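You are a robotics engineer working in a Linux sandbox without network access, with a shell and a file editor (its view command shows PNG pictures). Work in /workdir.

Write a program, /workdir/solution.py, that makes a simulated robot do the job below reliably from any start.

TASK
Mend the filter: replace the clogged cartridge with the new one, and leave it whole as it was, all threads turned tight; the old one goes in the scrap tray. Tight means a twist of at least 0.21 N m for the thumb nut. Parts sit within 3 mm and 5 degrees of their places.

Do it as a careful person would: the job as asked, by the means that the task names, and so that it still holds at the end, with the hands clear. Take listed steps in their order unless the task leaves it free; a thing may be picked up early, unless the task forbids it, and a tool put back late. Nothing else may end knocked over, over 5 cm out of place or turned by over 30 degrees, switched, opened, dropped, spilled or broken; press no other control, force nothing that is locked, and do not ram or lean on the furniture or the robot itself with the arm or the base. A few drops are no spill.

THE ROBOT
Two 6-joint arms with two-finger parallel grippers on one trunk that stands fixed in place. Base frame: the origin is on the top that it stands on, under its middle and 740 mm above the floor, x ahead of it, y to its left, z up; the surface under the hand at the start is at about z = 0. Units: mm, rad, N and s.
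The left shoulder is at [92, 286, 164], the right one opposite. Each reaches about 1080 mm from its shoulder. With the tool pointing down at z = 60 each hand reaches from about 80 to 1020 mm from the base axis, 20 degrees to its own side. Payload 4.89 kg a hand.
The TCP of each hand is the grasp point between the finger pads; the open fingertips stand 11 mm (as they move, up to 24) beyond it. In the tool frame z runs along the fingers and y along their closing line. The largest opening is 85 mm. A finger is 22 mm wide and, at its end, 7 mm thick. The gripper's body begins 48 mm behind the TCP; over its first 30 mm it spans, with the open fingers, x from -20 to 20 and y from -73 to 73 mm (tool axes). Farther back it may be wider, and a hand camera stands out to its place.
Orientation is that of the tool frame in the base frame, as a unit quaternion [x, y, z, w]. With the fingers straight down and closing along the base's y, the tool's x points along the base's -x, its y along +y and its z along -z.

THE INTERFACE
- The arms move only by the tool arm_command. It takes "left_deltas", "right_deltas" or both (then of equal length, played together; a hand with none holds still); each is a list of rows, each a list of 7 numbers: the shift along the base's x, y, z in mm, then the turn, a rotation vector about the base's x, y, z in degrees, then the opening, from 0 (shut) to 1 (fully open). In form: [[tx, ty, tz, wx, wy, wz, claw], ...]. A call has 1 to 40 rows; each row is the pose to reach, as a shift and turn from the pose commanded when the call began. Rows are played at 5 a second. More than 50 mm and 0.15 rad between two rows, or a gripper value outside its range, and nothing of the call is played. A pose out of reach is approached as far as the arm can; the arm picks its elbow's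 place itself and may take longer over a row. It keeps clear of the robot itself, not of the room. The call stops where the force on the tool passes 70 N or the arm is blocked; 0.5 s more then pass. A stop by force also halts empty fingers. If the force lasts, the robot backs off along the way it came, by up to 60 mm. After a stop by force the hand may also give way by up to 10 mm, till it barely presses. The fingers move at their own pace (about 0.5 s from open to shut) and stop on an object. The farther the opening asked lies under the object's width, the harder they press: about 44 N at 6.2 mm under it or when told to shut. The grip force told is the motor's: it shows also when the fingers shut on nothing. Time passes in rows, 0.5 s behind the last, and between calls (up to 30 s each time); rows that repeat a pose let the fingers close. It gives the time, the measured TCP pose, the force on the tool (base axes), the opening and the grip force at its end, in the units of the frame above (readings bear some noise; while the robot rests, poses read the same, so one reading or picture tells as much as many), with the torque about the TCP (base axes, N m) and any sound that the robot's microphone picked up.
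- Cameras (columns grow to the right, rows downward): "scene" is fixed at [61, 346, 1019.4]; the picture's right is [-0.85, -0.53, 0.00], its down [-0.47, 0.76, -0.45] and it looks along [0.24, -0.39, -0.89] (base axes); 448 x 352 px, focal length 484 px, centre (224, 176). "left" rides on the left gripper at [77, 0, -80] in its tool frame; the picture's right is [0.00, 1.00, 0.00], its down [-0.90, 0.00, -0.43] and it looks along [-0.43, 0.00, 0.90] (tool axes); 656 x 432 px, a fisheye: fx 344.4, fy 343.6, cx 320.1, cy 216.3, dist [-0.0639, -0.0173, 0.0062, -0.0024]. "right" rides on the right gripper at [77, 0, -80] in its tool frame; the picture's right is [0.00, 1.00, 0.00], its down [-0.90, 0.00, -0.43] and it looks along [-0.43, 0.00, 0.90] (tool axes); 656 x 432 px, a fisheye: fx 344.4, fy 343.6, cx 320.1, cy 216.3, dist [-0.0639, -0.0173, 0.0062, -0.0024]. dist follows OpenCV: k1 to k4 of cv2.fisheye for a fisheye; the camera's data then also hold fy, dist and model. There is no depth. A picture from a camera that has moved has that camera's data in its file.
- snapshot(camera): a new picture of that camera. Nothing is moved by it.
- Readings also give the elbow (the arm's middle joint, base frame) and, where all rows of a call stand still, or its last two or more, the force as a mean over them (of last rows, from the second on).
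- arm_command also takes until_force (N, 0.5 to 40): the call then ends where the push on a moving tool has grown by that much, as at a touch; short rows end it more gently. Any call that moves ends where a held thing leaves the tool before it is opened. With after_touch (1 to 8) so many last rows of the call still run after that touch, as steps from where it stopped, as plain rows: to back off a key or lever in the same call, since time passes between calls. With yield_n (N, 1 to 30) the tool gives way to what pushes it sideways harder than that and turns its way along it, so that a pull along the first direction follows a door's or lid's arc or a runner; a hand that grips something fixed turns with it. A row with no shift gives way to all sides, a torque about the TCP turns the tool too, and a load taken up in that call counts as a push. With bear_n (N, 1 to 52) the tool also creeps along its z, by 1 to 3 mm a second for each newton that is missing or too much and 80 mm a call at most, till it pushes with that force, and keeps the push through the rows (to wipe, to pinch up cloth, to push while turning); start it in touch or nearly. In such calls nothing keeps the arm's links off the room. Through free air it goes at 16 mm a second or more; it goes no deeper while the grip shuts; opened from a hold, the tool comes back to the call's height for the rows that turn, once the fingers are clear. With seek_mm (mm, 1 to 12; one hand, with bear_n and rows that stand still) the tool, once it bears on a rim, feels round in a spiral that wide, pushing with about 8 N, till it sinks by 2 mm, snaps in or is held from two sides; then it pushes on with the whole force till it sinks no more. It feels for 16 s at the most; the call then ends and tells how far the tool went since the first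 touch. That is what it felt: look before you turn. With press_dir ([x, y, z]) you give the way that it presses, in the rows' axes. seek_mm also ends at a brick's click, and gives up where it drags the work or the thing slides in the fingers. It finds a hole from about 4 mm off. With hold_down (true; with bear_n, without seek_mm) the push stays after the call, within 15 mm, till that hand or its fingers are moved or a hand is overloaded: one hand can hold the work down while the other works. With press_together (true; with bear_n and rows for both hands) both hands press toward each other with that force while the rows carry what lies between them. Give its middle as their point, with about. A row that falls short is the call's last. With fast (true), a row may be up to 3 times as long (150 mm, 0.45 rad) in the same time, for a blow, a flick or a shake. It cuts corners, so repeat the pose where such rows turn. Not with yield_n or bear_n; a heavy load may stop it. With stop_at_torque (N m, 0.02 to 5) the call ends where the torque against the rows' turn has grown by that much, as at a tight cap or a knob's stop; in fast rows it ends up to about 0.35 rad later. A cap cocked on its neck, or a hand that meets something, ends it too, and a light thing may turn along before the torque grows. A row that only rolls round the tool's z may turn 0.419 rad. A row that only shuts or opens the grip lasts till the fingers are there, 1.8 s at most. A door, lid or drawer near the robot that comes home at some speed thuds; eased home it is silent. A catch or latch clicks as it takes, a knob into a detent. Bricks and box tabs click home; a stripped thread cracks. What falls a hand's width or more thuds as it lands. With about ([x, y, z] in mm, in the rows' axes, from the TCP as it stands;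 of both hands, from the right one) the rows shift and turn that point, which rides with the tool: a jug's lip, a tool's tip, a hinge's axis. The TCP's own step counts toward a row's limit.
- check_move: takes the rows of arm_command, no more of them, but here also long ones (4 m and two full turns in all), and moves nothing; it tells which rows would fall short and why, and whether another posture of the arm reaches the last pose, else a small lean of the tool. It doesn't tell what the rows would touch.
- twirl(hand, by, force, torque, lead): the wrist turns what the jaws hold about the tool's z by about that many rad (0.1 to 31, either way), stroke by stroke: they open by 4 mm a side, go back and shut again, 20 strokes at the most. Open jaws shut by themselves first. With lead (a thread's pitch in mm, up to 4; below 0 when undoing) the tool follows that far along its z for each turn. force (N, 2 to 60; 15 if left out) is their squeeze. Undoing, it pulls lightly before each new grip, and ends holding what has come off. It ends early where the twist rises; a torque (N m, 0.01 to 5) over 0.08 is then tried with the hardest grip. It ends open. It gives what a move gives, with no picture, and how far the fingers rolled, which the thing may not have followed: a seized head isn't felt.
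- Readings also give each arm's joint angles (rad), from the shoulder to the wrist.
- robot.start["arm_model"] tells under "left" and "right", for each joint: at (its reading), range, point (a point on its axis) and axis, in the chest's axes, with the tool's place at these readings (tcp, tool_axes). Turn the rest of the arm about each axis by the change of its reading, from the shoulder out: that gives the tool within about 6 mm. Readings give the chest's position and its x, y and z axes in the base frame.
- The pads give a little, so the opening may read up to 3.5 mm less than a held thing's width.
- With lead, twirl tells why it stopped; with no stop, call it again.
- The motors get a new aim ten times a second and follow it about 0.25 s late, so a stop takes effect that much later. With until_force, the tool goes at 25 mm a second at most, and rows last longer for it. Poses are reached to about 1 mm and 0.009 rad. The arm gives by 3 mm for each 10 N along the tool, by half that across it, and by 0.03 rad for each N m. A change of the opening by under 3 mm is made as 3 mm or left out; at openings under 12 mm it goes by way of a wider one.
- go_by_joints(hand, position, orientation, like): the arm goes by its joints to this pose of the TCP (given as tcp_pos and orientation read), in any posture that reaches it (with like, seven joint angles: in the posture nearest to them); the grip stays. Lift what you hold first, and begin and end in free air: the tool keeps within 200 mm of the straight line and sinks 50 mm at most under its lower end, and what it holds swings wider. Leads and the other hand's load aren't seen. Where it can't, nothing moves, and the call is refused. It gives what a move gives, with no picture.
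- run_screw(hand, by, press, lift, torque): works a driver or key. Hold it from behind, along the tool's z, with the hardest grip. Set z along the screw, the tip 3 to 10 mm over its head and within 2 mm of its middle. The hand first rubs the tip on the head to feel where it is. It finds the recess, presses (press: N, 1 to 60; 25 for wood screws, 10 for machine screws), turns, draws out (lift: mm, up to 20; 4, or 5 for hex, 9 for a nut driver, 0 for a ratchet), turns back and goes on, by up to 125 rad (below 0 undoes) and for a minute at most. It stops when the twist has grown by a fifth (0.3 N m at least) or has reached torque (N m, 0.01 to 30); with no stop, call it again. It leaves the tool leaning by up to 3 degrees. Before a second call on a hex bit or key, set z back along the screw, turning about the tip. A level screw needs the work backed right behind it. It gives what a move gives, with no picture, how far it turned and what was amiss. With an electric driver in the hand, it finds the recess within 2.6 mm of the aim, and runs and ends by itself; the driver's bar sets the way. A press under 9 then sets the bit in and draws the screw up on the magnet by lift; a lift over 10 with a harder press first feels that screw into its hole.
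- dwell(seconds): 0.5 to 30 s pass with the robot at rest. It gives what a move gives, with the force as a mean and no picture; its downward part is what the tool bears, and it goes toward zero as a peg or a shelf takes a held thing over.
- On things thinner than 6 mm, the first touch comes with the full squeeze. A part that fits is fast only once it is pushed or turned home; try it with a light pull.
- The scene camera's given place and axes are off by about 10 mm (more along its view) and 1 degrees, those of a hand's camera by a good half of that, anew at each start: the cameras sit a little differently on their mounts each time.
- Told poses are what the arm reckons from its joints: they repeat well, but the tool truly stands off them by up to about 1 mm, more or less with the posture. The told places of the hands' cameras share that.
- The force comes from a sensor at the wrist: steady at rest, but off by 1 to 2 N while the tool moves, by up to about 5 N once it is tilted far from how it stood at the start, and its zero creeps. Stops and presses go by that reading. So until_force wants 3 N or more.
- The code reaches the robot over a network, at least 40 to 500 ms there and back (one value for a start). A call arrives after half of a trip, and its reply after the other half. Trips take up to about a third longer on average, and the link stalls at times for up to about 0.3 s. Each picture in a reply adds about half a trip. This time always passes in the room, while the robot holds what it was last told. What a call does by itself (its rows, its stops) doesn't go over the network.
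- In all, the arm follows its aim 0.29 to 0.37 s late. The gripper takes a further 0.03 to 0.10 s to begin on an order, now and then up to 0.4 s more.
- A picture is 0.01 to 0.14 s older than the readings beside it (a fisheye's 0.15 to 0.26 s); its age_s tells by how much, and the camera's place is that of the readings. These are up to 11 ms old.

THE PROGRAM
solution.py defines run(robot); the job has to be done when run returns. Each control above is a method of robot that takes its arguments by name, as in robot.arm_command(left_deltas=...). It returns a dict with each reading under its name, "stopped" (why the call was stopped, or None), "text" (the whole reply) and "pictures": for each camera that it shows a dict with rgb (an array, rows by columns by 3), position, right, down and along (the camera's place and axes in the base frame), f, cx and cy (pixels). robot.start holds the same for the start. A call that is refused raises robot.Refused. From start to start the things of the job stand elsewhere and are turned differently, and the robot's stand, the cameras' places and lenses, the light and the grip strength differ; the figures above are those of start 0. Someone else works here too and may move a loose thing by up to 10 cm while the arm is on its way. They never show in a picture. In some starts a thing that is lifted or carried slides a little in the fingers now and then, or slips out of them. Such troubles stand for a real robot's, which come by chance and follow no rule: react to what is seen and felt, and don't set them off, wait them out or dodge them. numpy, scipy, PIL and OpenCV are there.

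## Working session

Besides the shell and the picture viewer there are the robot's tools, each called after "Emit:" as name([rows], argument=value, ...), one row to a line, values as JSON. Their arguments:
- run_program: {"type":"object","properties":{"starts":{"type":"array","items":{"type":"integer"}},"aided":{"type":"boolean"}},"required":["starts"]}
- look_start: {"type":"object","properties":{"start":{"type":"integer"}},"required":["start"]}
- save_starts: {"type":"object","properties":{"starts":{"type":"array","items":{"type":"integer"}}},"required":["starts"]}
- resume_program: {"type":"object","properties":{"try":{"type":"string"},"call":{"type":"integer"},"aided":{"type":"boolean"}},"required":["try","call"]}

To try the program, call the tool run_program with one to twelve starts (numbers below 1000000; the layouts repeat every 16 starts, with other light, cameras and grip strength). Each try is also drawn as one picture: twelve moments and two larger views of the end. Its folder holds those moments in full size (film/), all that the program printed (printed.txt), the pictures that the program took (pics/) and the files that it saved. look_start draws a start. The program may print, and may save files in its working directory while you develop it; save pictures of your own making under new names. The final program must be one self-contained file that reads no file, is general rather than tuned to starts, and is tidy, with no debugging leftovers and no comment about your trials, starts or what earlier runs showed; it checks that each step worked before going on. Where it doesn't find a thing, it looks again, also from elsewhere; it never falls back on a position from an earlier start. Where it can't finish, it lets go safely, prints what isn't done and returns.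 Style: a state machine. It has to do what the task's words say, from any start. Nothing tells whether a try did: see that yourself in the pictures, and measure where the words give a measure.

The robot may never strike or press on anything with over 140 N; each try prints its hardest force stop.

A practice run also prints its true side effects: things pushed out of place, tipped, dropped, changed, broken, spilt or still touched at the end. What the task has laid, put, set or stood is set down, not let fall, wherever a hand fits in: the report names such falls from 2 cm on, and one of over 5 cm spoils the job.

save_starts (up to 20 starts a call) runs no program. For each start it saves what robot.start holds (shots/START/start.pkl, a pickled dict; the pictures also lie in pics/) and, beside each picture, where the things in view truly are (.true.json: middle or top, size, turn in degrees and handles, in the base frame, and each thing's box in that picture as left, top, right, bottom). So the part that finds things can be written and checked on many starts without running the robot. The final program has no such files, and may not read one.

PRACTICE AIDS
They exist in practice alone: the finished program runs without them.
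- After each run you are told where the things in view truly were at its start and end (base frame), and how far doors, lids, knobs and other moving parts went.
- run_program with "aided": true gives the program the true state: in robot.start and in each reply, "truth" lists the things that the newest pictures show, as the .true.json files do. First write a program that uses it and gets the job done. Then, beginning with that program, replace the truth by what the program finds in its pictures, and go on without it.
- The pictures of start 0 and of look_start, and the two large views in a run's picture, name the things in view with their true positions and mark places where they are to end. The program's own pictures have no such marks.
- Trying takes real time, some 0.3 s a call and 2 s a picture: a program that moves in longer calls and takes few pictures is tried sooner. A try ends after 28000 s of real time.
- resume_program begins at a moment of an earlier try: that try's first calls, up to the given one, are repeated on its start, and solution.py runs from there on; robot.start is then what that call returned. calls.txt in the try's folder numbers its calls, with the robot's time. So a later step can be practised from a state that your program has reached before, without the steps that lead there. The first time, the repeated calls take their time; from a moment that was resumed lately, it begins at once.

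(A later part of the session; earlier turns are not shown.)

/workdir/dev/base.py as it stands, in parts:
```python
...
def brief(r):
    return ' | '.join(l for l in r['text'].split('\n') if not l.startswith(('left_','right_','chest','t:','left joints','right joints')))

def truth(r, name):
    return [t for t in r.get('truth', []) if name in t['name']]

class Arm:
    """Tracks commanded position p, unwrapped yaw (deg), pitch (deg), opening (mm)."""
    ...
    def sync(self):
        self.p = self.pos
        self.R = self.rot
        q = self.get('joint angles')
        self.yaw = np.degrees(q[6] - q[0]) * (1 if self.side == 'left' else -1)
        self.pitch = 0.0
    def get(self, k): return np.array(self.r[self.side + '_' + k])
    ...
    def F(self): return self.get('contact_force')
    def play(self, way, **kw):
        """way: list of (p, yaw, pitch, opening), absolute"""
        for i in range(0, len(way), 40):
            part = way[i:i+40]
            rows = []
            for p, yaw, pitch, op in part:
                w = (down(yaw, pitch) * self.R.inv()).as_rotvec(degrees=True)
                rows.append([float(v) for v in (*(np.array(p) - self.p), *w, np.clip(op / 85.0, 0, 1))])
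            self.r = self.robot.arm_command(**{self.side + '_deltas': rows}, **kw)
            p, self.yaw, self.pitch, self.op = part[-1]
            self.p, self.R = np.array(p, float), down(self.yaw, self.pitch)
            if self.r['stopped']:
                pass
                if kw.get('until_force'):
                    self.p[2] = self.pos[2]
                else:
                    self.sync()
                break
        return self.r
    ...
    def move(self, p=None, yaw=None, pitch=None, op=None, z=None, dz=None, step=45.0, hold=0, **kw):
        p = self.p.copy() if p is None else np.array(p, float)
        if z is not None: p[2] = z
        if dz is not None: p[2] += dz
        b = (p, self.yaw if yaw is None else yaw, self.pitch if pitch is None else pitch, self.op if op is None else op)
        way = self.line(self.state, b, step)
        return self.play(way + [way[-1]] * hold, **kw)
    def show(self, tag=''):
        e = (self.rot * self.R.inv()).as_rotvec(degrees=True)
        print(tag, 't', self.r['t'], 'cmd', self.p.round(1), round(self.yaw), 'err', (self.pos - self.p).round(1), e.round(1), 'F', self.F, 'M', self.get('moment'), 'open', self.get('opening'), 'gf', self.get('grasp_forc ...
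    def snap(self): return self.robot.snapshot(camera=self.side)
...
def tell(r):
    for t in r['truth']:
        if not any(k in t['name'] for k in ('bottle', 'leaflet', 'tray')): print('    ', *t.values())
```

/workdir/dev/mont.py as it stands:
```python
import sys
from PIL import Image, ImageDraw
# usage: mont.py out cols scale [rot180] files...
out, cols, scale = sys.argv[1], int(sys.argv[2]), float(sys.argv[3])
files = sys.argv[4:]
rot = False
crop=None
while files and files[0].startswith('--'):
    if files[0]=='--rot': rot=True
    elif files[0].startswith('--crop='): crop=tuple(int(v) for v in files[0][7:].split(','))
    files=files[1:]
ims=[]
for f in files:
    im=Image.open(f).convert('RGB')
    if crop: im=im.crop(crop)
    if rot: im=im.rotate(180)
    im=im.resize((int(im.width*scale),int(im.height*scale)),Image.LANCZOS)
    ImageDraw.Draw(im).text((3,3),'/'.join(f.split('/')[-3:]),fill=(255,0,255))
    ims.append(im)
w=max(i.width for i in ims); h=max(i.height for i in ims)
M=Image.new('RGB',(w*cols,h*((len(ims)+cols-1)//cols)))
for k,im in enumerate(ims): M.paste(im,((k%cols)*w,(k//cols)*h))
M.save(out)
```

View /workdir/pics/m.png

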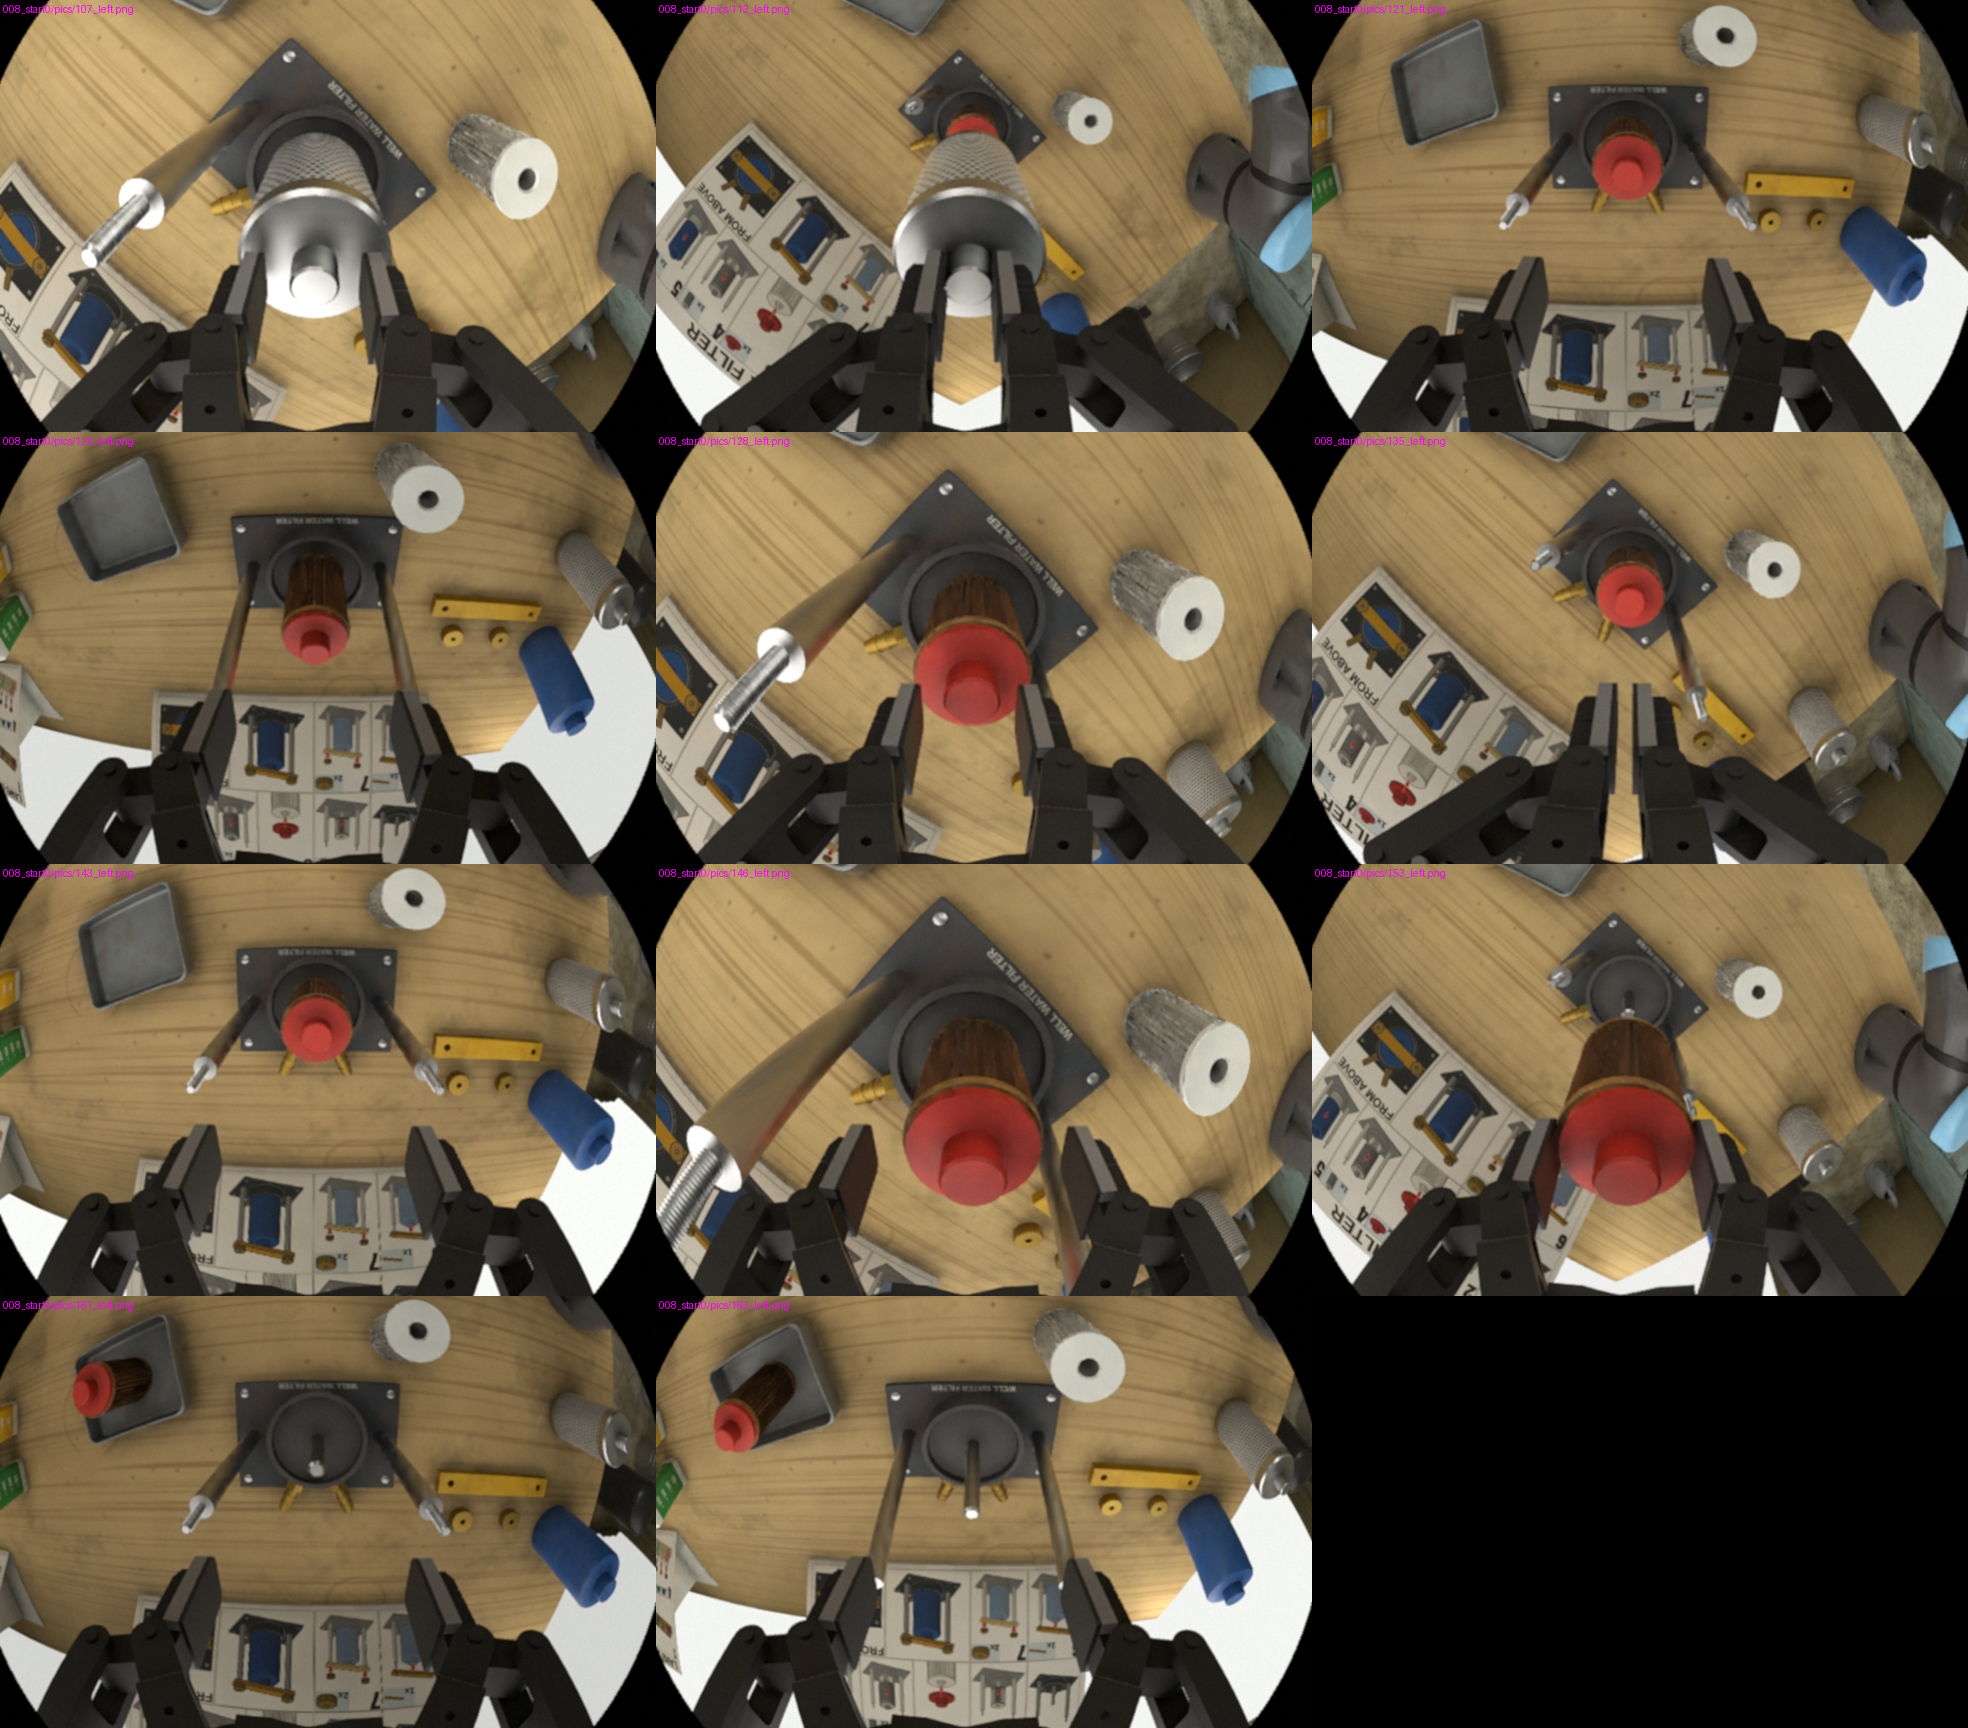

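```bash
cd /workdir; python3 - <<'EOF'
s=open('dev/base.py').read()
s=s.replace("""            if self.r['stopped']:
                pass""","""            if 'out of reach' in self.r['text']:
                print('REACH', brief(self.r)); self.sync(); break
            if self.r['stopped']:""")
open('dev/base.py','w').write(s)
EOF
cat > dev/e7.py <<'EOF'
C = np.array([310., 95.])
def pick(L, xy, z, op, shut, yaw, up):
    L.move([*xy, L.p[2]], yaw=yaw, op=op)
    L.move(z=z + 20); L.move(z=z, step=10); L.show('at'); L.snap()
    L.move(op=shut, hold=3); L.show('grip')
    L.move(z=up)
def probe(L, c, z_hi, z_lo, offs, name):
    for o in offs:
        L.move([*(c + o), L.p[2]]); L.move(z=z_hi)
        L.move(z=z_lo, step=3, until_force=4); L.show('%s probe %s' % (name, o))
        print('      ', [(t['centre'], t['tilt']) for t in truth(L.r, name)])
        L.move(z=z_hi)
def seat(L, c, z_hi, z_lo, op, name, up=270):
    L.move([*c, z_hi]); L.move(z=z_lo - 4, step=4, until_force=5); L.show('seat ' + name)
    L.move(op=op, hold=3); L.move(z=up); tell(L.snap())
def run(robot):
    L = Arm(robot, 'left'); R = Arm(robot, 'right')
    pick(L, (206, 170), 81, 72, 44, 45, 230)
    L.move([*C, 230]); L.snap()
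    probe(L, C, 205, 180, [(6, 0), (4, 0), (3, 0), (2, 0), (-2, 0), (-3, 0)], 'new cart')
    seat(L, C, 205, 105, 70, 'cart', 250)
    pick(L, (238, -101), 117, 40, 5, 0, 250)
    L.move([*C, 250], yaw=45); L.snap()
    probe(L, C, 155, 133, [(8, 0), (4, 0), (3, 0), (2, 0), (1, 0), (-2, 0)], 'cap')
    seat(L, C, 155, 137, 36, 'cap', 300)
    pick(L, (260, 399.5), 138, 36, 5, 45, 345)
    L.move([*C, 345]); L.snap()
    probe(L, C, 270, 228, [(8, 0), (4, 0), (3, 0), (2, 0), (-3, 0)], 'screen')
    seat(L, C, 250, 162, 36, 'screen', 370)
    pick(L, (420, 420), 156.5, 50, 10, 45, 370)
    L.move([*C, 370]); L.snap()
    probe(L, C, 315, 275, [(7, 0), (5, 0), (4, 0), (3, 0)], 'bell')
    L.move([*C, 300]); L.move(z=205, step=5, until_force=5); L.show('bell in')
    probe(L, C, 200, 177, [(3, 0), (2, 0), (1, 0), (-2, 0)], 'bell')
    seat(L, C, 200, 180, 50, 'bell')
    pick(L, (355, 299.6), 25.3, 45, 10, 90, 260)
    L.move([*C, 260]); L.snap()
    probe(L, C, 230, 212, [(3, 0), (2, 0), (1.3, 0), (0, 1.3), (0, -1.3), (-1.3, 0)], 'yoke')
    seat(L, C, 230, 198, 45, 'yoke')
    pick(L, (399.6, 259.8), 26.2, 45, 10, 0, 260)
    L.move([310, 157, 260]); L.snap()
    probe(L, C + [0, 62], 230, 212, [(5, 0), (3, 0), (2, 0), (1, 0), (0, 0)], 'nut')
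EOF
cat dev/base.py dev/e7.py > solution.py
```

```text
(no output)
```

Emit:
resume_program(try="runs/008_start0", call=129, aided=true)

```text
start 0: the program ran to its end; ended at 620 s after 219 calls; force stops 0; side effects: filter nut1 is still touched; picture: runs/009_start0/film.png
truly, at the start (base frame, mm): new cartridge middle [206.0, 170.0, 40.0], turned -67.0 degrees; blue filter bell middle [310.0, 95.0, 98.0], turned -90.0 degrees; yellow yoke middle [310.0, 95.0, 179.0], turned -90.0 degrees; thumb nut middle [310.0, 157.0, 191.0], turned -90.0 degrees; thumb nut middle [310.0, 33.0, 191.0], turned -90.0 degrees; scrap tray top [238.0, -102.0, 4.0], turned -79.0 degrees; filter leaflet middle [621.0, 53.0, 133.0], turned -90.0 degrees
truly, at the end (base frame, mm): blue filter bell middle [310.0, 95.0, 98.0], turned -90.0 degrees; yellow yoke middle [311.0, 94.0, 179.0], turned -90.0 degrees; thumb nut middle [311.0, 156.0, 211.0], turned -75.0 degrees; thumb nut middle [401.0, 330.0, 7.0], turned -67.0 degrees; clogged cartridge middle [238.0, -102.0, 44.0], turned -134.0 degrees; scrap tray top [238.0, -102.0, 4.0], turned -79.0 degrees; scrap tray middle [238.0, -102.0, 15.0], turned -79.0 degrees; filter leaflet middle [621.0, 53.0, 133.0], turned -90.0 degrees; green bottle middle [335.0, -370.0, 64.0], turned -87.0 degrees; red bottle middle [330.0, -460.0, 64.0], turned -84.0 degrees; yellow bottle middle [240.0, -370.0, 64.0], turned -99.0 degrees; blue bottle middle [235.0, -460.0, 64.0], turned -94.0 degrees
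rce on the tool changed by as much as was asked; the commanded pose now li
     new cartridge [309.0, 94.0, 64.0] [52.0, 52.0, 80.0] -66.0 0 [24.0, 104.0]
     steel screen [310.0, 94.0, 86.0] [62.0, 62.0, 123.0] -90.0 0 [24.0, 147.0]
     blue filter bell [310.0, 95.0, 98.0] [78.0, 78.0, 148.0] -90.0 0 [24.0, 172.0]
     yellow yoke [311.0, 94.0, 179.0] [152.0, 24.0, 12.0] -90.0 0 [173.0, 185.0]
     thumb nut [400.0, 260.0, 7.0] [28.0, 28.0, 13.0] -76.0 0 [0.0, 13.0]
     thumb nut [401.0, 330.0, 7.0] [28.0, 28.0, 13.0] -67.0 0 [0.0, 13.0]
     clogged cartridge [238.0, -102.0, 44.0] [52.0, 52.0, 80.0] -134.0 0 [4.0, 84.0]
at t 590.9 cmd [399.6 259.8  26.2] 0 err [ 0.  -0.9  0.2] [ 0.2 -0.2  0.2] F [-0.4  0.5  0.3] M [-0.09 -0.06  0.  ] open 45.3 gf 0.0 
grip t 593.0 cmd [399.6 259.8  26.2] 0 err [-0.1 -0.9  0.4] [ 0.2 -0.3  0.2] F [-0.3  0.7  1. ] M [-0.15 -0.03  0.  ] open 27.1 gf 43.8 
nut probe (5, 0) t 600.5 cmd [315.  157.  224.9] 0 err [-0.4 -0.5  0. ] [ 0.1 -0.3  0.2] F [-0.3  1.1  1.3] M [-0.2 -0.1  0. ] open 27.1 gf 44.1 stopped in row 4 (left hand): the force on the tool changed by as much as was asked; the commanded pose now li
       [([315.0, 156.0, 205.0], 0), ([401.0, 330.0, 7.0], 0)]
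nut probe (3, 0) t 605.1 cmd [313.  157.  224.8] 0 err [ 0.  -1.2  0. ] [ 0.1 -0.3  0.2] F [0.2 1.1 1.6] M [-0.19  0.    0.  ] open 27.1 gf 44.1 stopped in row 4 (left hand): the force on the tool changed by as much as was asked; the commanded pose now li
       [([314.0, 156.0, 205.0], 1), ([401.0, 330.0, 7.0], 0)]
nut probe (2, 0) t 609.6 cmd [312.  157.  224.8] 0 err [-0.2 -0.8  0. ] [ 0.1 -0.3  0.2] F [0.1 1.2 1.5] M [-0.2  -0.02  0.01] open 27.1 gf 44.2 stopped in row 4 (left hand): the force on the tool changed by as much as was asked; the commanded pose now li
       [([313.0, 156.0, 205.0], 1), ([401.0, 330.0, 7.0], 0)]
nut probe (1, 0) t 614.3 cmd [311.  157.  223.4] 0 err [-0.6 -0.4  0. ] [ 0.2 -0.2  0.2] F [-1.2  2.   0.1] M [-0.22 -0.01  0.01] open 27.1 gf 44.2 stopped in row 4 (left hand): the force on the tool changed by as much as was asked; the commanded pose now li
       [([311.0, 156.0, 204.0], 1), ([401.0, 330.0, 7.0], 0)]
nut probe (0, 0) t 619.0 cmd [310.  157.  222.6] 0 err [-0.2  0.   0. ] [ 0.1 -0.2  0.2] F [-0.5  1.  -0.8] M [-0.12  0.05 -0.01] open 27.1 gf 43.6 stopped in row 5 (left hand): the force on the tool changed by as much as was asked; the commanded pose now li
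       [([311.0, 157.0, 203.0], 1), ([401.0, 330.0, 7.0], 0)]
```

```bash
cd /workdir; D=$(ls -d runs/* | tail -1); grep -v -E "^     [a-z]" $D/printed.txt | sed 's/stopped in row.*/STOP/; s/M \[[^]]*\]//'; tail -1 $D/calls.txt;  python3 dev/mont.py pics/m.png 4 0.75 $(ls $D/pics/*left.png | tail -n 17)
```

```text
at t 313.7 cmd [206. 170.  81.] 45 err [ 0.3 -0.4  0.9] [0.2 0.1 0. ] F [ 0.7  0.7 -0.1]  open 70.8 gf 0.1 
grip t 315.8 cmd [206. 170.  81.] 45 err [ 0.2 -0.4  1.2] [ 0.3 -0.   0. ] F [0.6 0.4 0.4]  open 51.3 gf 42.7 
new cart probe (6, 0) t 323.1 cmd [316.   95.  194.2] 45 err [ 0.4 -0.4  0. ] [0.2 0.1 0. ] F [0.1 2.  1.2]  open 51.3 gf 42.4 STOP
       [([317.0, 95.0, 152.0], 0)]
new cart probe (4, 0) t 328.4 cmd [314.   95.  192.8] 45 err [-0.9 -0.4  0. ] [0.2 0.2 0. ] F [-0.9  0.9  0.6]  open 51.3 gf 43.7 STOP
       [([313.0, 94.0, 151.0], 0)]
new cart probe (3, 0) t 333.6 cmd [313.   95.  192.2] 45 err [-0.5 -0.6  0. ] [0.3 0.2 0. ] F [-1.7  1.5  1.2]  open 51.3 gf 42.5 STOP
       [([313.0, 94.0, 150.0], 0)]
new cart probe (2, 0) t 338.8 cmd [312.   95.  190.7] 45 err [-1.2 -0.3  0. ] [0.3 0.1 0. ] F [-0.4  2.2 -0.9]  open 51.3 gf 43.0 STOP
       [([311.0, 95.0, 149.0], 0)]
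new cart probe (-2, 0) t 344.4 cmd [308.  95. 180.] 45 err [ 0.4 -0.5  0.4] [ 0.3 -0.1  0. ] F [2.  1.6 1. ]  open 51.3 gf 43.2 
       [([309.0, 94.0, 138.0], 0)]
new cart probe (-3, 0) t 350.1 cmd [307.  95. 180.] 45 err [ 0.6 -0.9  1.2] [ 0.4 -0.4  0. ] F [3.5 1.7 0.8]  open 51.3 gf 42.3 
       [([308.0, 94.0, 139.0], 1)]
seat cart t 358.3 cmd [310.   95.  106.5] 45 err [ 0.2 -1.2  0. ] [ 0.1 -0.1  0. ] F [0.5 1.2 0.8]  open 51.3 gf 42.9 STOP
at t 366.7 cmd [ 238. -101.  117.] 0 err [ 0.1 -0.8 -0.3] [0.1 0.  0.1] F [0.2 1.  0.6]  open 40.0 gf 0.1 
grip t 368.8 cmd [ 238. -101.  117.] 0 err [ 0.  -0.7  0. ] [0.1 0.  0.1] F [0.2 0.8 1.2]  open 22.1 gf 44.0 
cap probe (8, 0) t 376.9 cmd [318.   95.  144.5] 45 err [ 0.7 -0.9  0. ] [0.3 0.1 0. ] F [0.8 1.2 1. ]  open 22.1 gf 43.8 STOP
       [([318.0, 94.0, 123.0], 0)]
cap probe (4, 0) t 381.9 cmd [314.   95.  144.2] 45 err [-0.4 -1.1  0. ] [0.4 0.3 0. ] F [-0.2  0.7  0. ]  open 22.1 gf 44.2 STOP
       [([314.0, 94.0, 122.0], 0)]
cap probe (3, 0) t 387.0 cmd [313.   95.  143.1] 45 err [-0.3 -0.9  0. ] [ 0.4  0.3 -0.1] F [-0.5  1.1  0.1]  open 22.1 gf 43.8 STOP
       [([313.0, 94.0, 121.0], 0)]
cap probe (2, 0) t 392.2 cmd [312.   95.  142.1] 45 err [-0.2 -0.8  0. ] [0.3 0.1 0. ] F [-0.6  1.1  0.5]  open 22.1 gf 43.7 STOP
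       [([312.0, 94.0, 120.0], 0)]
cap probe (1, 0) t 397.4 cmd [311.   95.  140.9] 45 err [-0.3 -0.5  0. ] [0.3 0.1 0. ] F [ 0.1  0.6 -0.8]  open 22.1 gf 44.2 STOP
       [([311.0, 94.0, 119.0], 0)]
cap probe (-2, 0) t 402.6 cmd [308.   95.  141.9] 45 err [ 0.5 -0.6  0. ] [0.4 0.  0. ] F [0.6 1.7 0.3]  open 22.1 gf 43.8 STOP
       [([309.0, 94.0, 120.0], 0)]
seat cap t 406.8 cmd [310.   95.  136.8] 45 err [ 0.3 -0.5  0. ] [0.3 0.1 0. ] F [0.5 0.1 1.4]  open 22.1 gf 43.4 STOP
at t 415.6 cmd [260.  399.5 138. ] 45 err [-0.2 -0.8  1. ] [0.2 0.1 0.2] F [1.1 1.1 1.1]  open 36.3 gf 0.1 
grip t 417.7 cmd [260.  399.5 138. ] 45 err [-0.1 -0.8  0.9] [0.2 0.1 0. ] F [1.  0.7 1.2]  open 17.9 gf 44.0 
screen probe (8, 0) t 427.1 cmd [318.   95.  247.9] 45 err [ 0.  -0.7  0. ] [0.1 0.  0. ] F [0.4 1.1 0.1]  open 17.9 gf 44.0 STOP
       [([318.0, 94.0, 170.0], 0)]
screen probe (4, 0) t 433.1 cmd [314.   95.  242.2] 45 err [ 0.4 -0.7  0. ] [ 0.1 -0.1  0. ] F [-0.1  1.2  0.4]  open 17.9 gf 43.9 STOP
       [([313.0, 94.0, 165.0], 1)]
screen probe (3, 0) t 439.9 cmd [313.  95. 228.] 45 err [-0.1 -0.6  0.5] [0.1 0.  0. ] F [ 0.   1.1 -0.5]  open 17.9 gf 44.2 
       [([312.0, 94.0, 151.0], 1)]
screen probe (2, 0) t 446.5 cmd [312.  95. 228.] 45 err [ 0.  -0.7  0.6] [0.1 0.  0. ] F [ 0.   0.7 -0.4]  open 17.9 gf 44.0 
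       [([311.0, 94.0, 151.0], 1)]
screen probe (-3, 0) t 452.3 cmd [307.   95.  248.6] 45 err [ 0.4 -0.6  0. ] [0.1 0.  0. ] F [-0.1  1.2  1.5]  open 17.9 gf 43.6 STOP
       [([307.0, 94.0, 171.0], 1)]
seat screen t 459.8 cmd [310.   95.  163.5] 45 err [ 0.1 -0.9  0. ] [0.1 0.  0. ] F [0.  0.7 0.4]  open 17.9 gf 43.9 STOP
at t 469.2 cmd [420.  420.  156.5] 45 err [ 0.  -0.4 -0.2] [0.2 0.1 0. ] F [0.4 1.1 1.3]  open 49.7 gf 0.1 
grip t 471.3 cmd [420.  420.  156.5] 45 err [-0.1 -0.5  0.1] [0.1 0.  0. ] F [-0.3  0.9  1.2]  open 32.0 gf 43.9 
bell probe (7, 0) t 481.3 cmd [317.   95.  287.6] 45 err [ 0.1 -0.6  0. ] [ 0.1 -0.1  0. ] F [ 0.6  1.2 -0.6]  open 32.0 gf 43.8 STOP
       [([317.0, 95.0, 205.0], 0)]
bell probe (5, 0) t 488.0 cmd [315.  95. 275.] 45 err [ 0.  -1.2  0. ] [0.2 0.1 0. ] F [ 0.7  0.8 -0.6]  open 32.0 gf 43.7 
       [([315.0, 94.0, 192.0], 0)]
bell probe (4, 0) t 494.7 cmd [314.  95. 275.] 45 err [ 0.6 -0.9 -0.1] [0.1 0.  0. ] F [-0.2  0.7  0.1]  open 32.0 gf 43.9 
       [([315.0, 94.0, 192.0], 0)]
bell probe (3, 0) t 501.4 cmd [313.  95. 275.] 45 err [-0.2 -0.9 -0.2] [0.1 0.  0. ] F [ 0.6  0.6 -1.8]  open 32.0 gf 43.9 
       [([313.0, 94.0, 192.0], 0)]
bell in t 508.1 cmd [310.  95. 205.] 45 err [ 0.3 -0.6 -0.3] [0.1 0.  0. ] F [-0.3  0.6 -1.1]  open 32.0 gf 43.7 
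bell probe (3, 0) t 512.6 cmd [313.   95.  181.1] 45 err [-0.6 -0.5  0. ] [0.3 0.1 0. ] F [ 0.4  1.5 -1.1]  open 32.0 gf 43.5 STOP
       [([312.0, 95.0, 99.0], 1)]
bell probe (2, 0) t 518.1 cmd [312.   95.  181.3] 45 err [-0.4 -0.9  0. ] [0.1 0.  0. ] F [ 0.1  0.9 -0.6]  open 32.0 gf 44.2 STOP
       [([311.0, 94.0, 99.0], 1)]
bell probe (1, 0) t 523.6 cmd [311.   95.  181.1] 45 err [ 0.2 -0.9  0. ] [0.1 0.  0. ] F [ 0.1  1.6 -1.5]  open 32.0 gf 43.8 STOP
       [([311.0, 94.0, 99.0], 1)]
bell probe (-2, 0) t 529.2 cmd [308.   95.  180.8] 45 err [ 0.2 -0.5  0. ] [ 0.2 -0.2  0.1] F [-0.2  1.1 -1.5]  open 32.0 gf 44.0 STOP
       [([309.0, 95.0, 98.0], 0)]
seat bell t 533.4 cmd [310.   95.  180.9] 45 err [-0.3 -0.7  0. ] [0.1 0.  0. ] F [ 0.3  1.  -1.2]  open 32.0 gf 43.8 STOP
at t 542.4 cmd [355.  299.6  25.3] 90 err [-0.2 -0.5  0.1] [ 0.3  0.3 -0.2] F [-0.7  0.8  0.7]  open 44.9 gf 0.0 
grip t 544.5 cmd [355.  299.6  25.3] 90 err [-0.2 -0.5  0.3] [0.4 0.2 0.3] F [-0.2  1.1 -0.1]  open 23.9 gf 43.9 
yoke probe (3, 0) t 552.2 cmd [313.   95.  224.3] 90 err [-0.4 -0.9  0. ] [0.3 0.2 0.3] F [0.4 1.4 2. ]  open 23.9 gf 43.9 STOP
       [([313.0, 94.0, 205.0], 0)]
yoke probe (2, 0) t 556.8 cmd [312.   95.  223.9] 90 err [-0.5 -1.   0. ] [0.2 0.2 0.4] F [-0.1  1.   1. ]  open 23.9 gf 43.9 STOP
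       [([312.0, 94.0, 204.0], 0)]
yoke probe (1.3, 0) t 561.5 cmd [311.3  95.  223. ] 90 err [-0.7 -1.   0. ] [0.3 0.2 0.2] F [-0.7  0.6 -1.6]  open 23.9 gf 43.8 STOP
       [([311.0, 94.0, 203.0], 0)]
yoke probe (0, 1.3) t 566.6 cmd [310.   96.3 212. ] 90 err [ 0.2 -0.5  0.5] [0.3 0.2 0.3] F [ 0.3  0.8 -0.4]  open 23.9 gf 43.2 
       [([310.0, 96.0, 193.0], 0)]
yoke probe (0, -1.3) t 571.2 cmd [310.   93.7 223.2] 90 err [-0.2  0.2  0. ] [0.4 0.2 0.3] F [1.1 1.5 0.8]  open 23.9 gf 44.1 STOP
       [([310.0, 94.0, 204.0], 0)]
yoke probe (-1.3, 0) t 576.3 cmd [308.7  95.  212. ] 90 err [ 0.2 -0.7  0.2] [0.3 0.2 0.2] F [ 0.3  1.6 -0.1]  open 23.9 gf 43.7 
       [([309.0, 94.0, 192.0], 0)]
seat yoke t 581.1 cmd [310.   95.  198.1] 90 err [ 0.2 -0.8  0. ] [0.3 0.2 0.3] F [-0.2  0.8  0.8]  open 23.9 gf 43.8 STOP
at t 590.9 cmd [399.6 259.8  26.2] 0 err [ 0.  -0.9  0.2] [ 0.2 -0.2  0.2] F [-0.4  0.5  0.3]  open 45.3 gf 0.0 
grip t 593.0 cmd [399.6 259.8  26.2] 0 err [-0.1 -0.9  0.4] [ 0.2 -0.3  0.2] F [-0.3  0.7  1. ]  open 27.1 gf 43.8 
nut probe (5, 0) t 600.5 cmd [315.  157.  224.9] 0 err [-0.4 -0.5  0. ] [ 0.1 -0.3  0.2] F [-0.3  1.1  1.3]  open 27.1 gf 44.1 STOP
       [([315.0, 156.0, 205.0], 0), ([401.0, 330.0, 7.0], 0)]
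nut probe (3, 0) t 605.1 cmd [313.  157.  224.8] 0 err [ 0.  -1.2  0. ] [ 0.1 -0.3  0.2] F [0.2 1.1 1.6]  open 27.1 gf 44.1 STOP
       [([314.0, 156.0, 205.0], 1), ([401.0, 330.0, 7.0], 0)]
nut probe (2, 0) t 609.6 cmd [312.  157.  224.8] 0 err [-0.2 -0.8  0. ] [ 0.1 -0.3  0.2] F [0.1 1.2 1.5]  open 27.1 gf 44.2 STOP
       [([313.0, 156.0, 205.0], 1), ([401.0, 330.0, 7.0], 0)]
nut probe (1, 0) t 614.3 cmd [311.  157.  223.4] 0 err [-0.6 -0.4  0. ] [ 0.2 -0.2  0.2] F [-1.2  2.   0.1]  open 27.1 gf 44.2 STOP
       [([311.0, 156.0, 204.0], 1), ([401.0, 330.0, 7.0], 0)]
nut probe (0, 0) t 619.0 cmd [310.  157.  222.6] 0 err [-0.2  0.   0. ] [ 0.1 -0.2  0.2] F [-0.5  1.  -0.8]  open 27.1 gf 43.6 STOP
       [([311.0, 157.0, 203.0], 1), ([401.0, 330.0, 7.0], 0)]
348 620.0 s arm_command
```

View /workdir/pics/m.png

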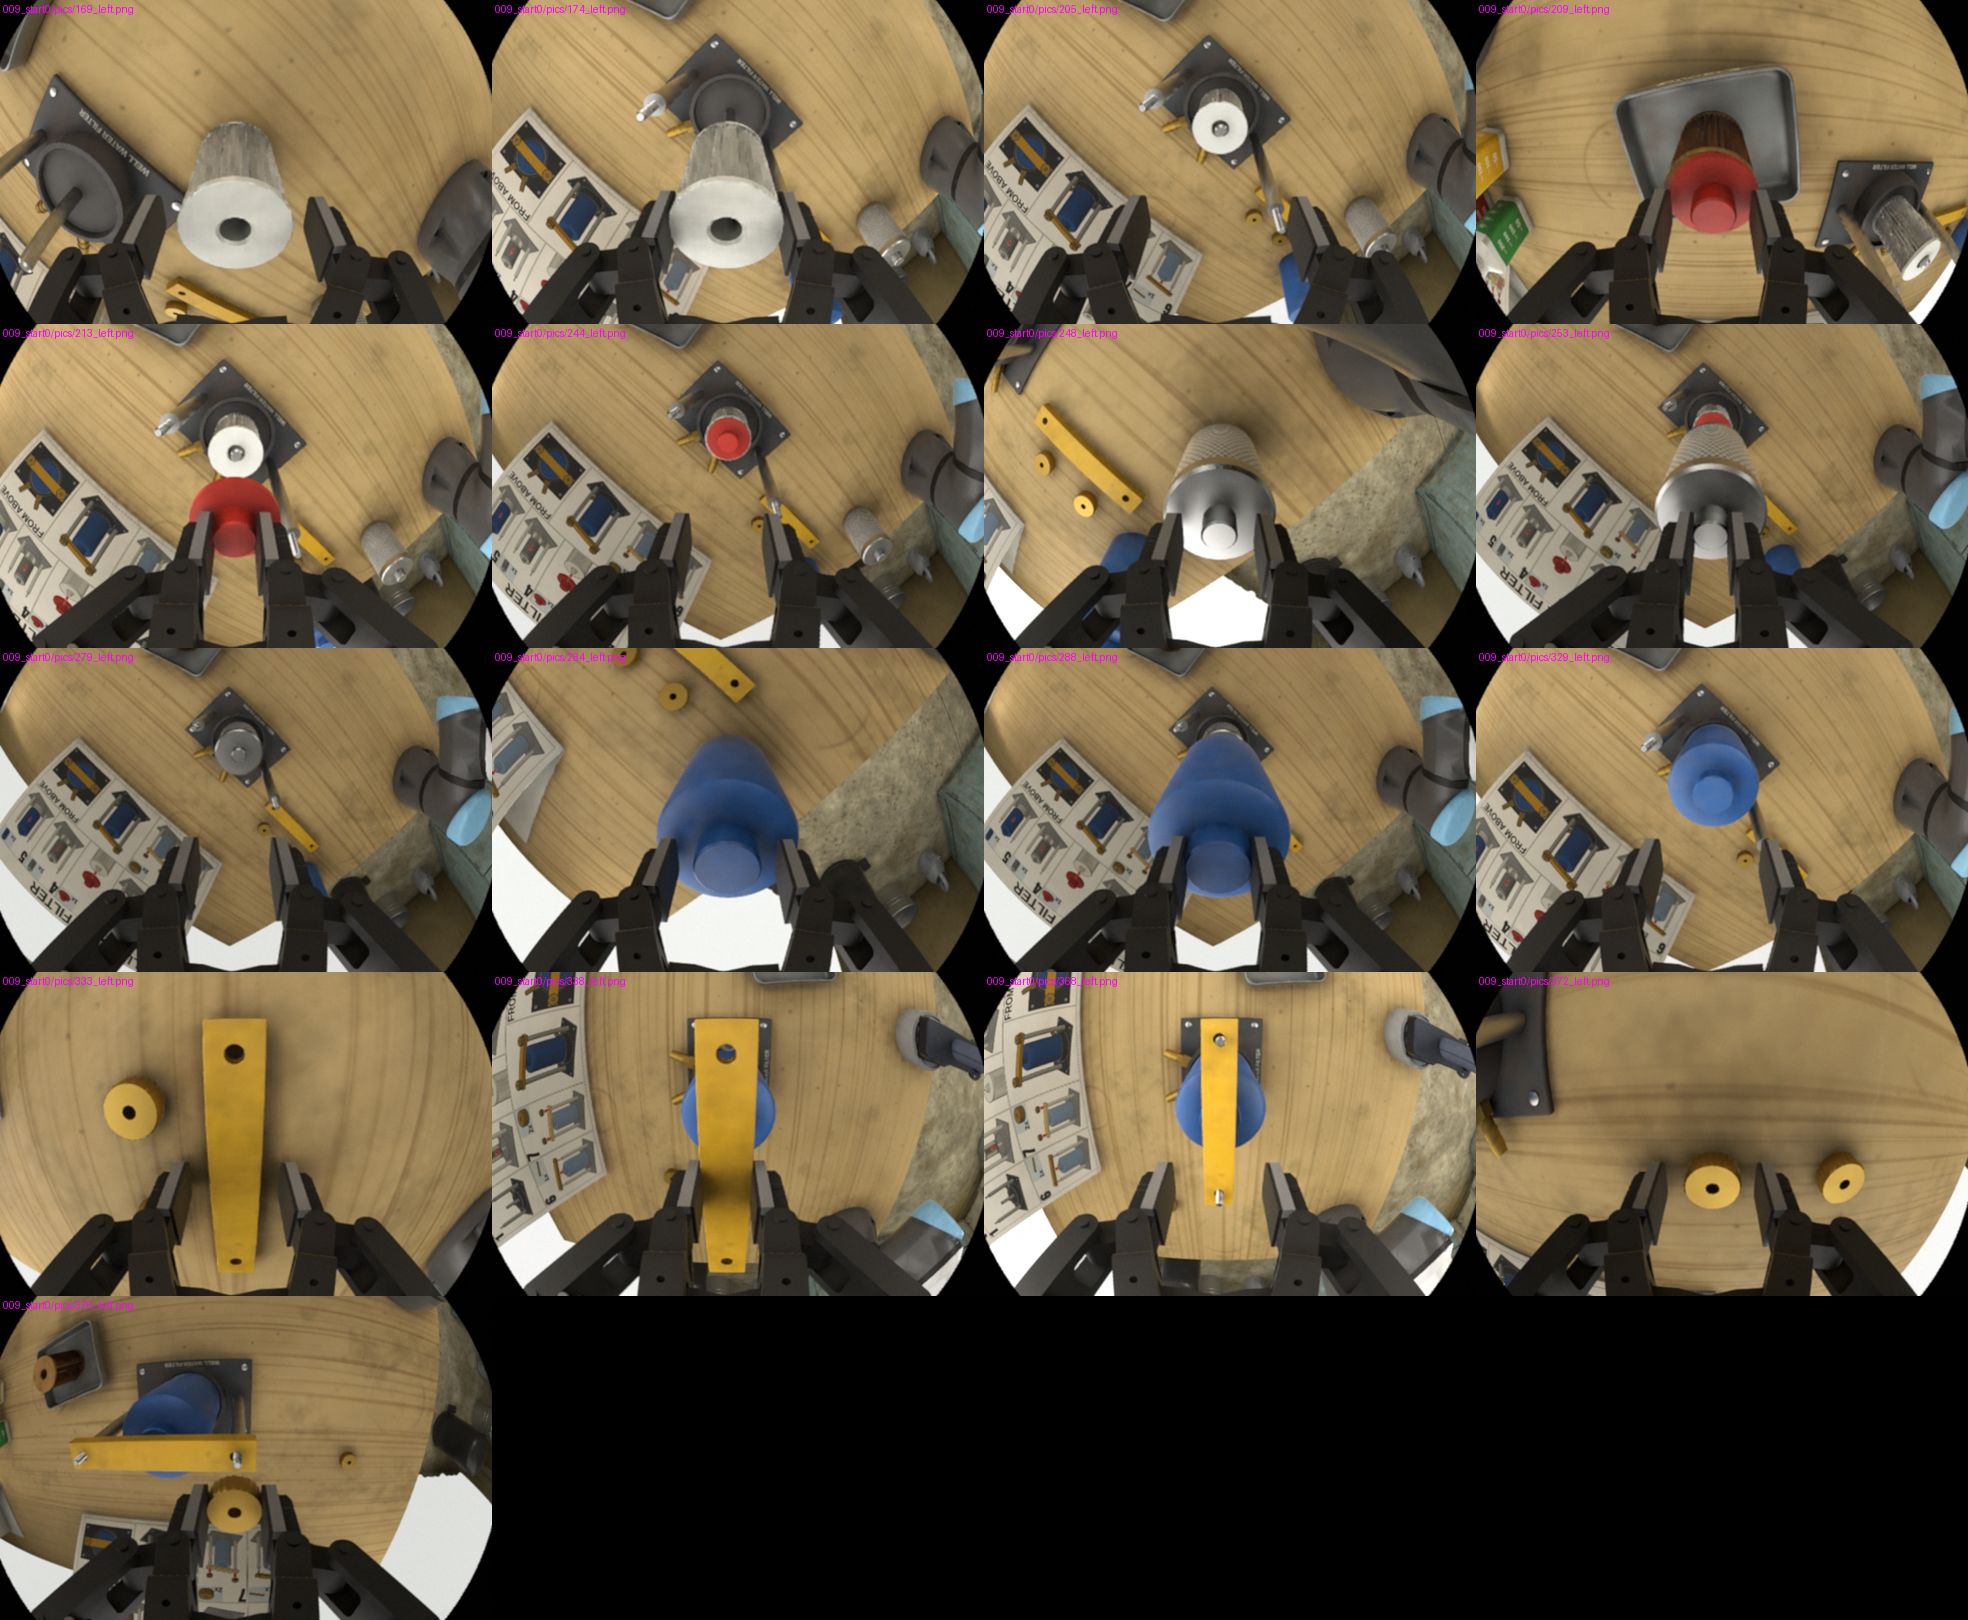

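```bash
cd /workdir; cat > dev/e8.py <<'EOF'
def nut(L): return [(t['centre'], t['yaw'], t['tilt']) for t in truth(L.r, 'nut')][0]
def run(robot):
    L = Arm(robot, 'left'); R = Arm(robot, 'right')
    L.move([309.5, 157.5, 230], yaw=100)
    L.move(z=212, step=2, until_force=4); L.show('touch'); print(nut(L))
    L.move(z=212, step=2, until_force=7); L.show('touch'); print(nut(L))
    L.move(dz=-1.5, hold=2); L.show('press'); print(nut(L))
    L.move(yaw=140, hold=2); L.show('back'); print(nut(L))
    L.move(z=212, step=2, until_force=4); L.show('touch'); print(nut(L))
    L.move(dz=-1, hold=2); L.show('press'); print(nut(L))
    hi, lo = 140, -190
    for k in range(5):
        for j in range(2):
            L.move(yaw=L.yaw - 165, dz=-165 / 360, hold=2, stop_at_torque=0.15); L.show('turn'); print(nut(L))
        L.move(dz=2.5, hold=2); L.show('pull'); L.move(dz=-2.5)
        if k == 0 and L.F[2] > 1: pass
        L.move(op=37, hold=2); L.move(yaw=hi); L.move(op=20, hold=3)
    for k in range(3):
        while L.yaw > lo + 30:
            way = [(L.p - [0, 0, 5 * i / 360], L.yaw - 5 * i, 0, 20) for i in range(1, 13)]
            L.play(way, stop_at_torque=0.08); L.show('slow'); print(nut(L))
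            if L.r['stopped']: break
        if L.r['stopped']: break
        L.move(op=37, hold=2); L.move(yaw=hi); L.move(op=20, hold=3)
    for k in range(40):
        L.move(yaw=L.yaw - 2, hold=2); L.show('tight'); print(nut(L))
        if L.get('moment')[2] > 0.55: break
    L.move(op=37, hold=3); L.show('open'); print(nut(L))
EOF
cat dev/base.py dev/e8.py > solution.py
```

```text
(no output)
```

Emit:
resume_program(try="runs/009_start0", call=348, aided=true)

```text
start 0: the program ran to its end; ended at 804 s after 95 calls; force stops 0; side effects: none; picture: runs/010_start0/film.png
truly, at the start (base frame, mm): new cartridge middle [206.0, 170.0, 40.0], turned -67.0 degrees; blue filter bell middle [310.0, 95.0, 98.0], turned -90.0 degrees; yellow yoke middle [310.0, 95.0, 179.0], turned -90.0 degrees; thumb nut middle [310.0, 157.0, 191.0], turned -90.0 degrees; thumb nut middle [310.0, 33.0, 191.0], turned -90.0 degrees; scrap tray top [238.0, -102.0, 4.0], turned -79.0 degrees; filter leaflet middle [621.0, 53.0, 133.0], turned -90.0 degrees
truly, at the end (base frame, mm): new cartridge middle [309.0, 94.0, 64.0], turned -66.0 degrees; red end cap middle [309.0, 95.0, 115.0], turned -89.0 degrees; steel screen middle [310.0, 94.0, 86.0], turned -90.0 degrees; blue filter bell middle [310.0, 95.0, 98.0], turned -90.0 degrees; yellow yoke middle [309.0, 94.0, 179.0], turned -90.0 degrees; thumb nut middle [310.0, 157.0, 191.0], turned -7.0 degrees; thumb nut middle [401.0, 330.0, 7.0], turned -67.0 degrees; clogged cartridge middle [238.0, -102.0, 44.0], turned -134.0 degrees; scrap tray top [238.0, -102.0, 4.0], turned -79.0 degrees; scrap tray middle [238.0, -102.0, 15.0], turned -79.0 degrees; filter leaflet middle [621.0, 53.0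, 133.0], turned -90.0 degrees; green bottle middle [335.0, -370.0, 64.0], turned -87.0 degrees; red bottle middle [330.0, -460.0, 64.0], turned -84.0 degrees; yellow bottle middle [240.0, -370.0, 64.0], turned -99.0 degrees; blue bottle middle [235.0, -460.0, 64.0], turned -94.0 degrees
  3.8] M [-0.02  0.27  0.16] open 28.1 gf 43.4 
([310.0, 157.0, 191.0], -6.0, 0)
tight t 785.4 cmd [309.7 157.1 208.7] -132 err [ 0.1  0.2 -0.3] [-0.2  0.1  0.7] F [-2.1  1.9  7.7] M [-0.16  0.01  0.01] open 27.6 gf 43.7 
([310.0, 157.0, 191.0], -6.0, 0)
tight t 786.8 cmd [309.7 157.1 208.7] -134 err [ 0.1  0.2 -0.2] [-0.   0.1  0.7] F [-1.6  1.8  3.8] M [-0.1  -0.01  0.07] open 27.6 gf 43.2 
([310.0, 157.0, 191.0], -6.0, 0)
tight t 788.2 cmd [309.7 157.1 208.7] -136 err [ 0.1  0.2 -0.2] [-0.   0.1  0.3] F [-0.1  0.8  0.8] M [-0.24 -0.18 -0.06] open 27.6 gf 42.8 
([310.0, 157.0, 191.0], -6.0, 0)
tight t 789.7 cmd [309.7 157.1 208.7] -138 err [ 0.1  0.1 -0.2] [-0.   0.1  0.4] F [0.9 1.  1. ] M [-0.15  0.08  0.06] open 27.1 gf 42.1 
([310.0, 157.0, 191.0], -6.0, 0)
tight t 791.1 cmd [309.7 157.1 208.7] -140 err [ 0.2  0.2 -0.2] [-0.   0.1  0.6] F [1.1 0.9 0.7] M [-0.17  0.11  0.21] open 27.1 gf 41.8 
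([310.0, 157.0, 191.0], -6.0, 0)
tight t 792.5 cmd [309.7 157.1 208.7] -142 err [ 0.2  0.2 -0.2] [-0.   0.1  0.8] F [ 1.1 -0.2  0.1] M [-0.13 -0.08  0.17] open 27.1 gf 41.4 
([310.0, 157.0, 191.0], -6.0, 0)
tight t 793.9 cmd [309.7 157.1 208.7] -144 err [ 0.2  0.2 -0.2] [-0.   0.1  1.1] F [-0.1  0.4  0.5] M [-0.1  -0.02  0.35] open 27.1 gf 41.7 
([310.0, 157.0, 191.0], -6.0, 0)
tight t 795.4 cmd [309.7 157.1 208.7] -146 err [ 0.2  0.2 -0.2] [-0.   0.1  1.3] F [-0.6  0.8  1.3] M [-0.26 -0.02  0.51] open 27.1 gf 41.8 
([310.0, 157.0, 191.0], -6.0, 0)
tight t 796.8 cmd [309.7 157.1 208.7] -148 err [ 0.4  0.2 -0.2] [-0.1  0.1  1.5] F [-0.4  0.8  0.7] M [-0.11 -0.07  0.51] open 27.6 gf 42.9 
([310.0, 157.0, 191.0], -6.0, 0)
tight t 798.3 cmd [309.7 157.1 208.7] -150 err [ 0.2  0.1 -0.2] [-0.1 -0.   1.1] F [0.  0.4 0. ] M [-0.27 -0.08  0.19] open 27.6 gf 43.2 
([310.0, 157.0, 191.0], -6.0, 0)
tight t 799.7 cmd [309.7 157.1 208.7] -152 err [ 0.4  0.2 -0.3] [-0.1 -0.   1. ] F [-0.9  1.7  3. ] M [-0.19 -0.05  0.3 ] open 27.6 gf 43.4 
([310.0, 157.0, 191.0], -7.0, 0)
tight t 801.1 cmd [309.7 157.1 208.7] -154 err [ 0.1  0.1 -0.3] [-0.1 -0.1  0.7] F [-0.4  1.5  4.5] M [-0.08  0.13  0.31] open 28.1 gf 44.1 
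([310.0, 157.0, 191.0], -7.0, 0)
tight t 802.5 cmd [309.7 157.1 208.7] -156 err [ 0.2  0.1 -0.3] [-0.1 -0.   1.1] F [0.2 1.4 0.8] M [-0.22  0.01  0.16] open 28.1 gf 43.9 
([310.0, 157.0, 191.0], -7.0, 0)
open t 804.4 cmd [309.7 157.1 208.7] -156 err [ 0.2  0.1 -0.3] [-0.1 -0.   0.5] F [0.  1.3 0.9] M [-0.22  0.01 -0.01] open 36.8 gf 0.1 
([310.0, 157.0, 191.0], -7.0, 0)
```

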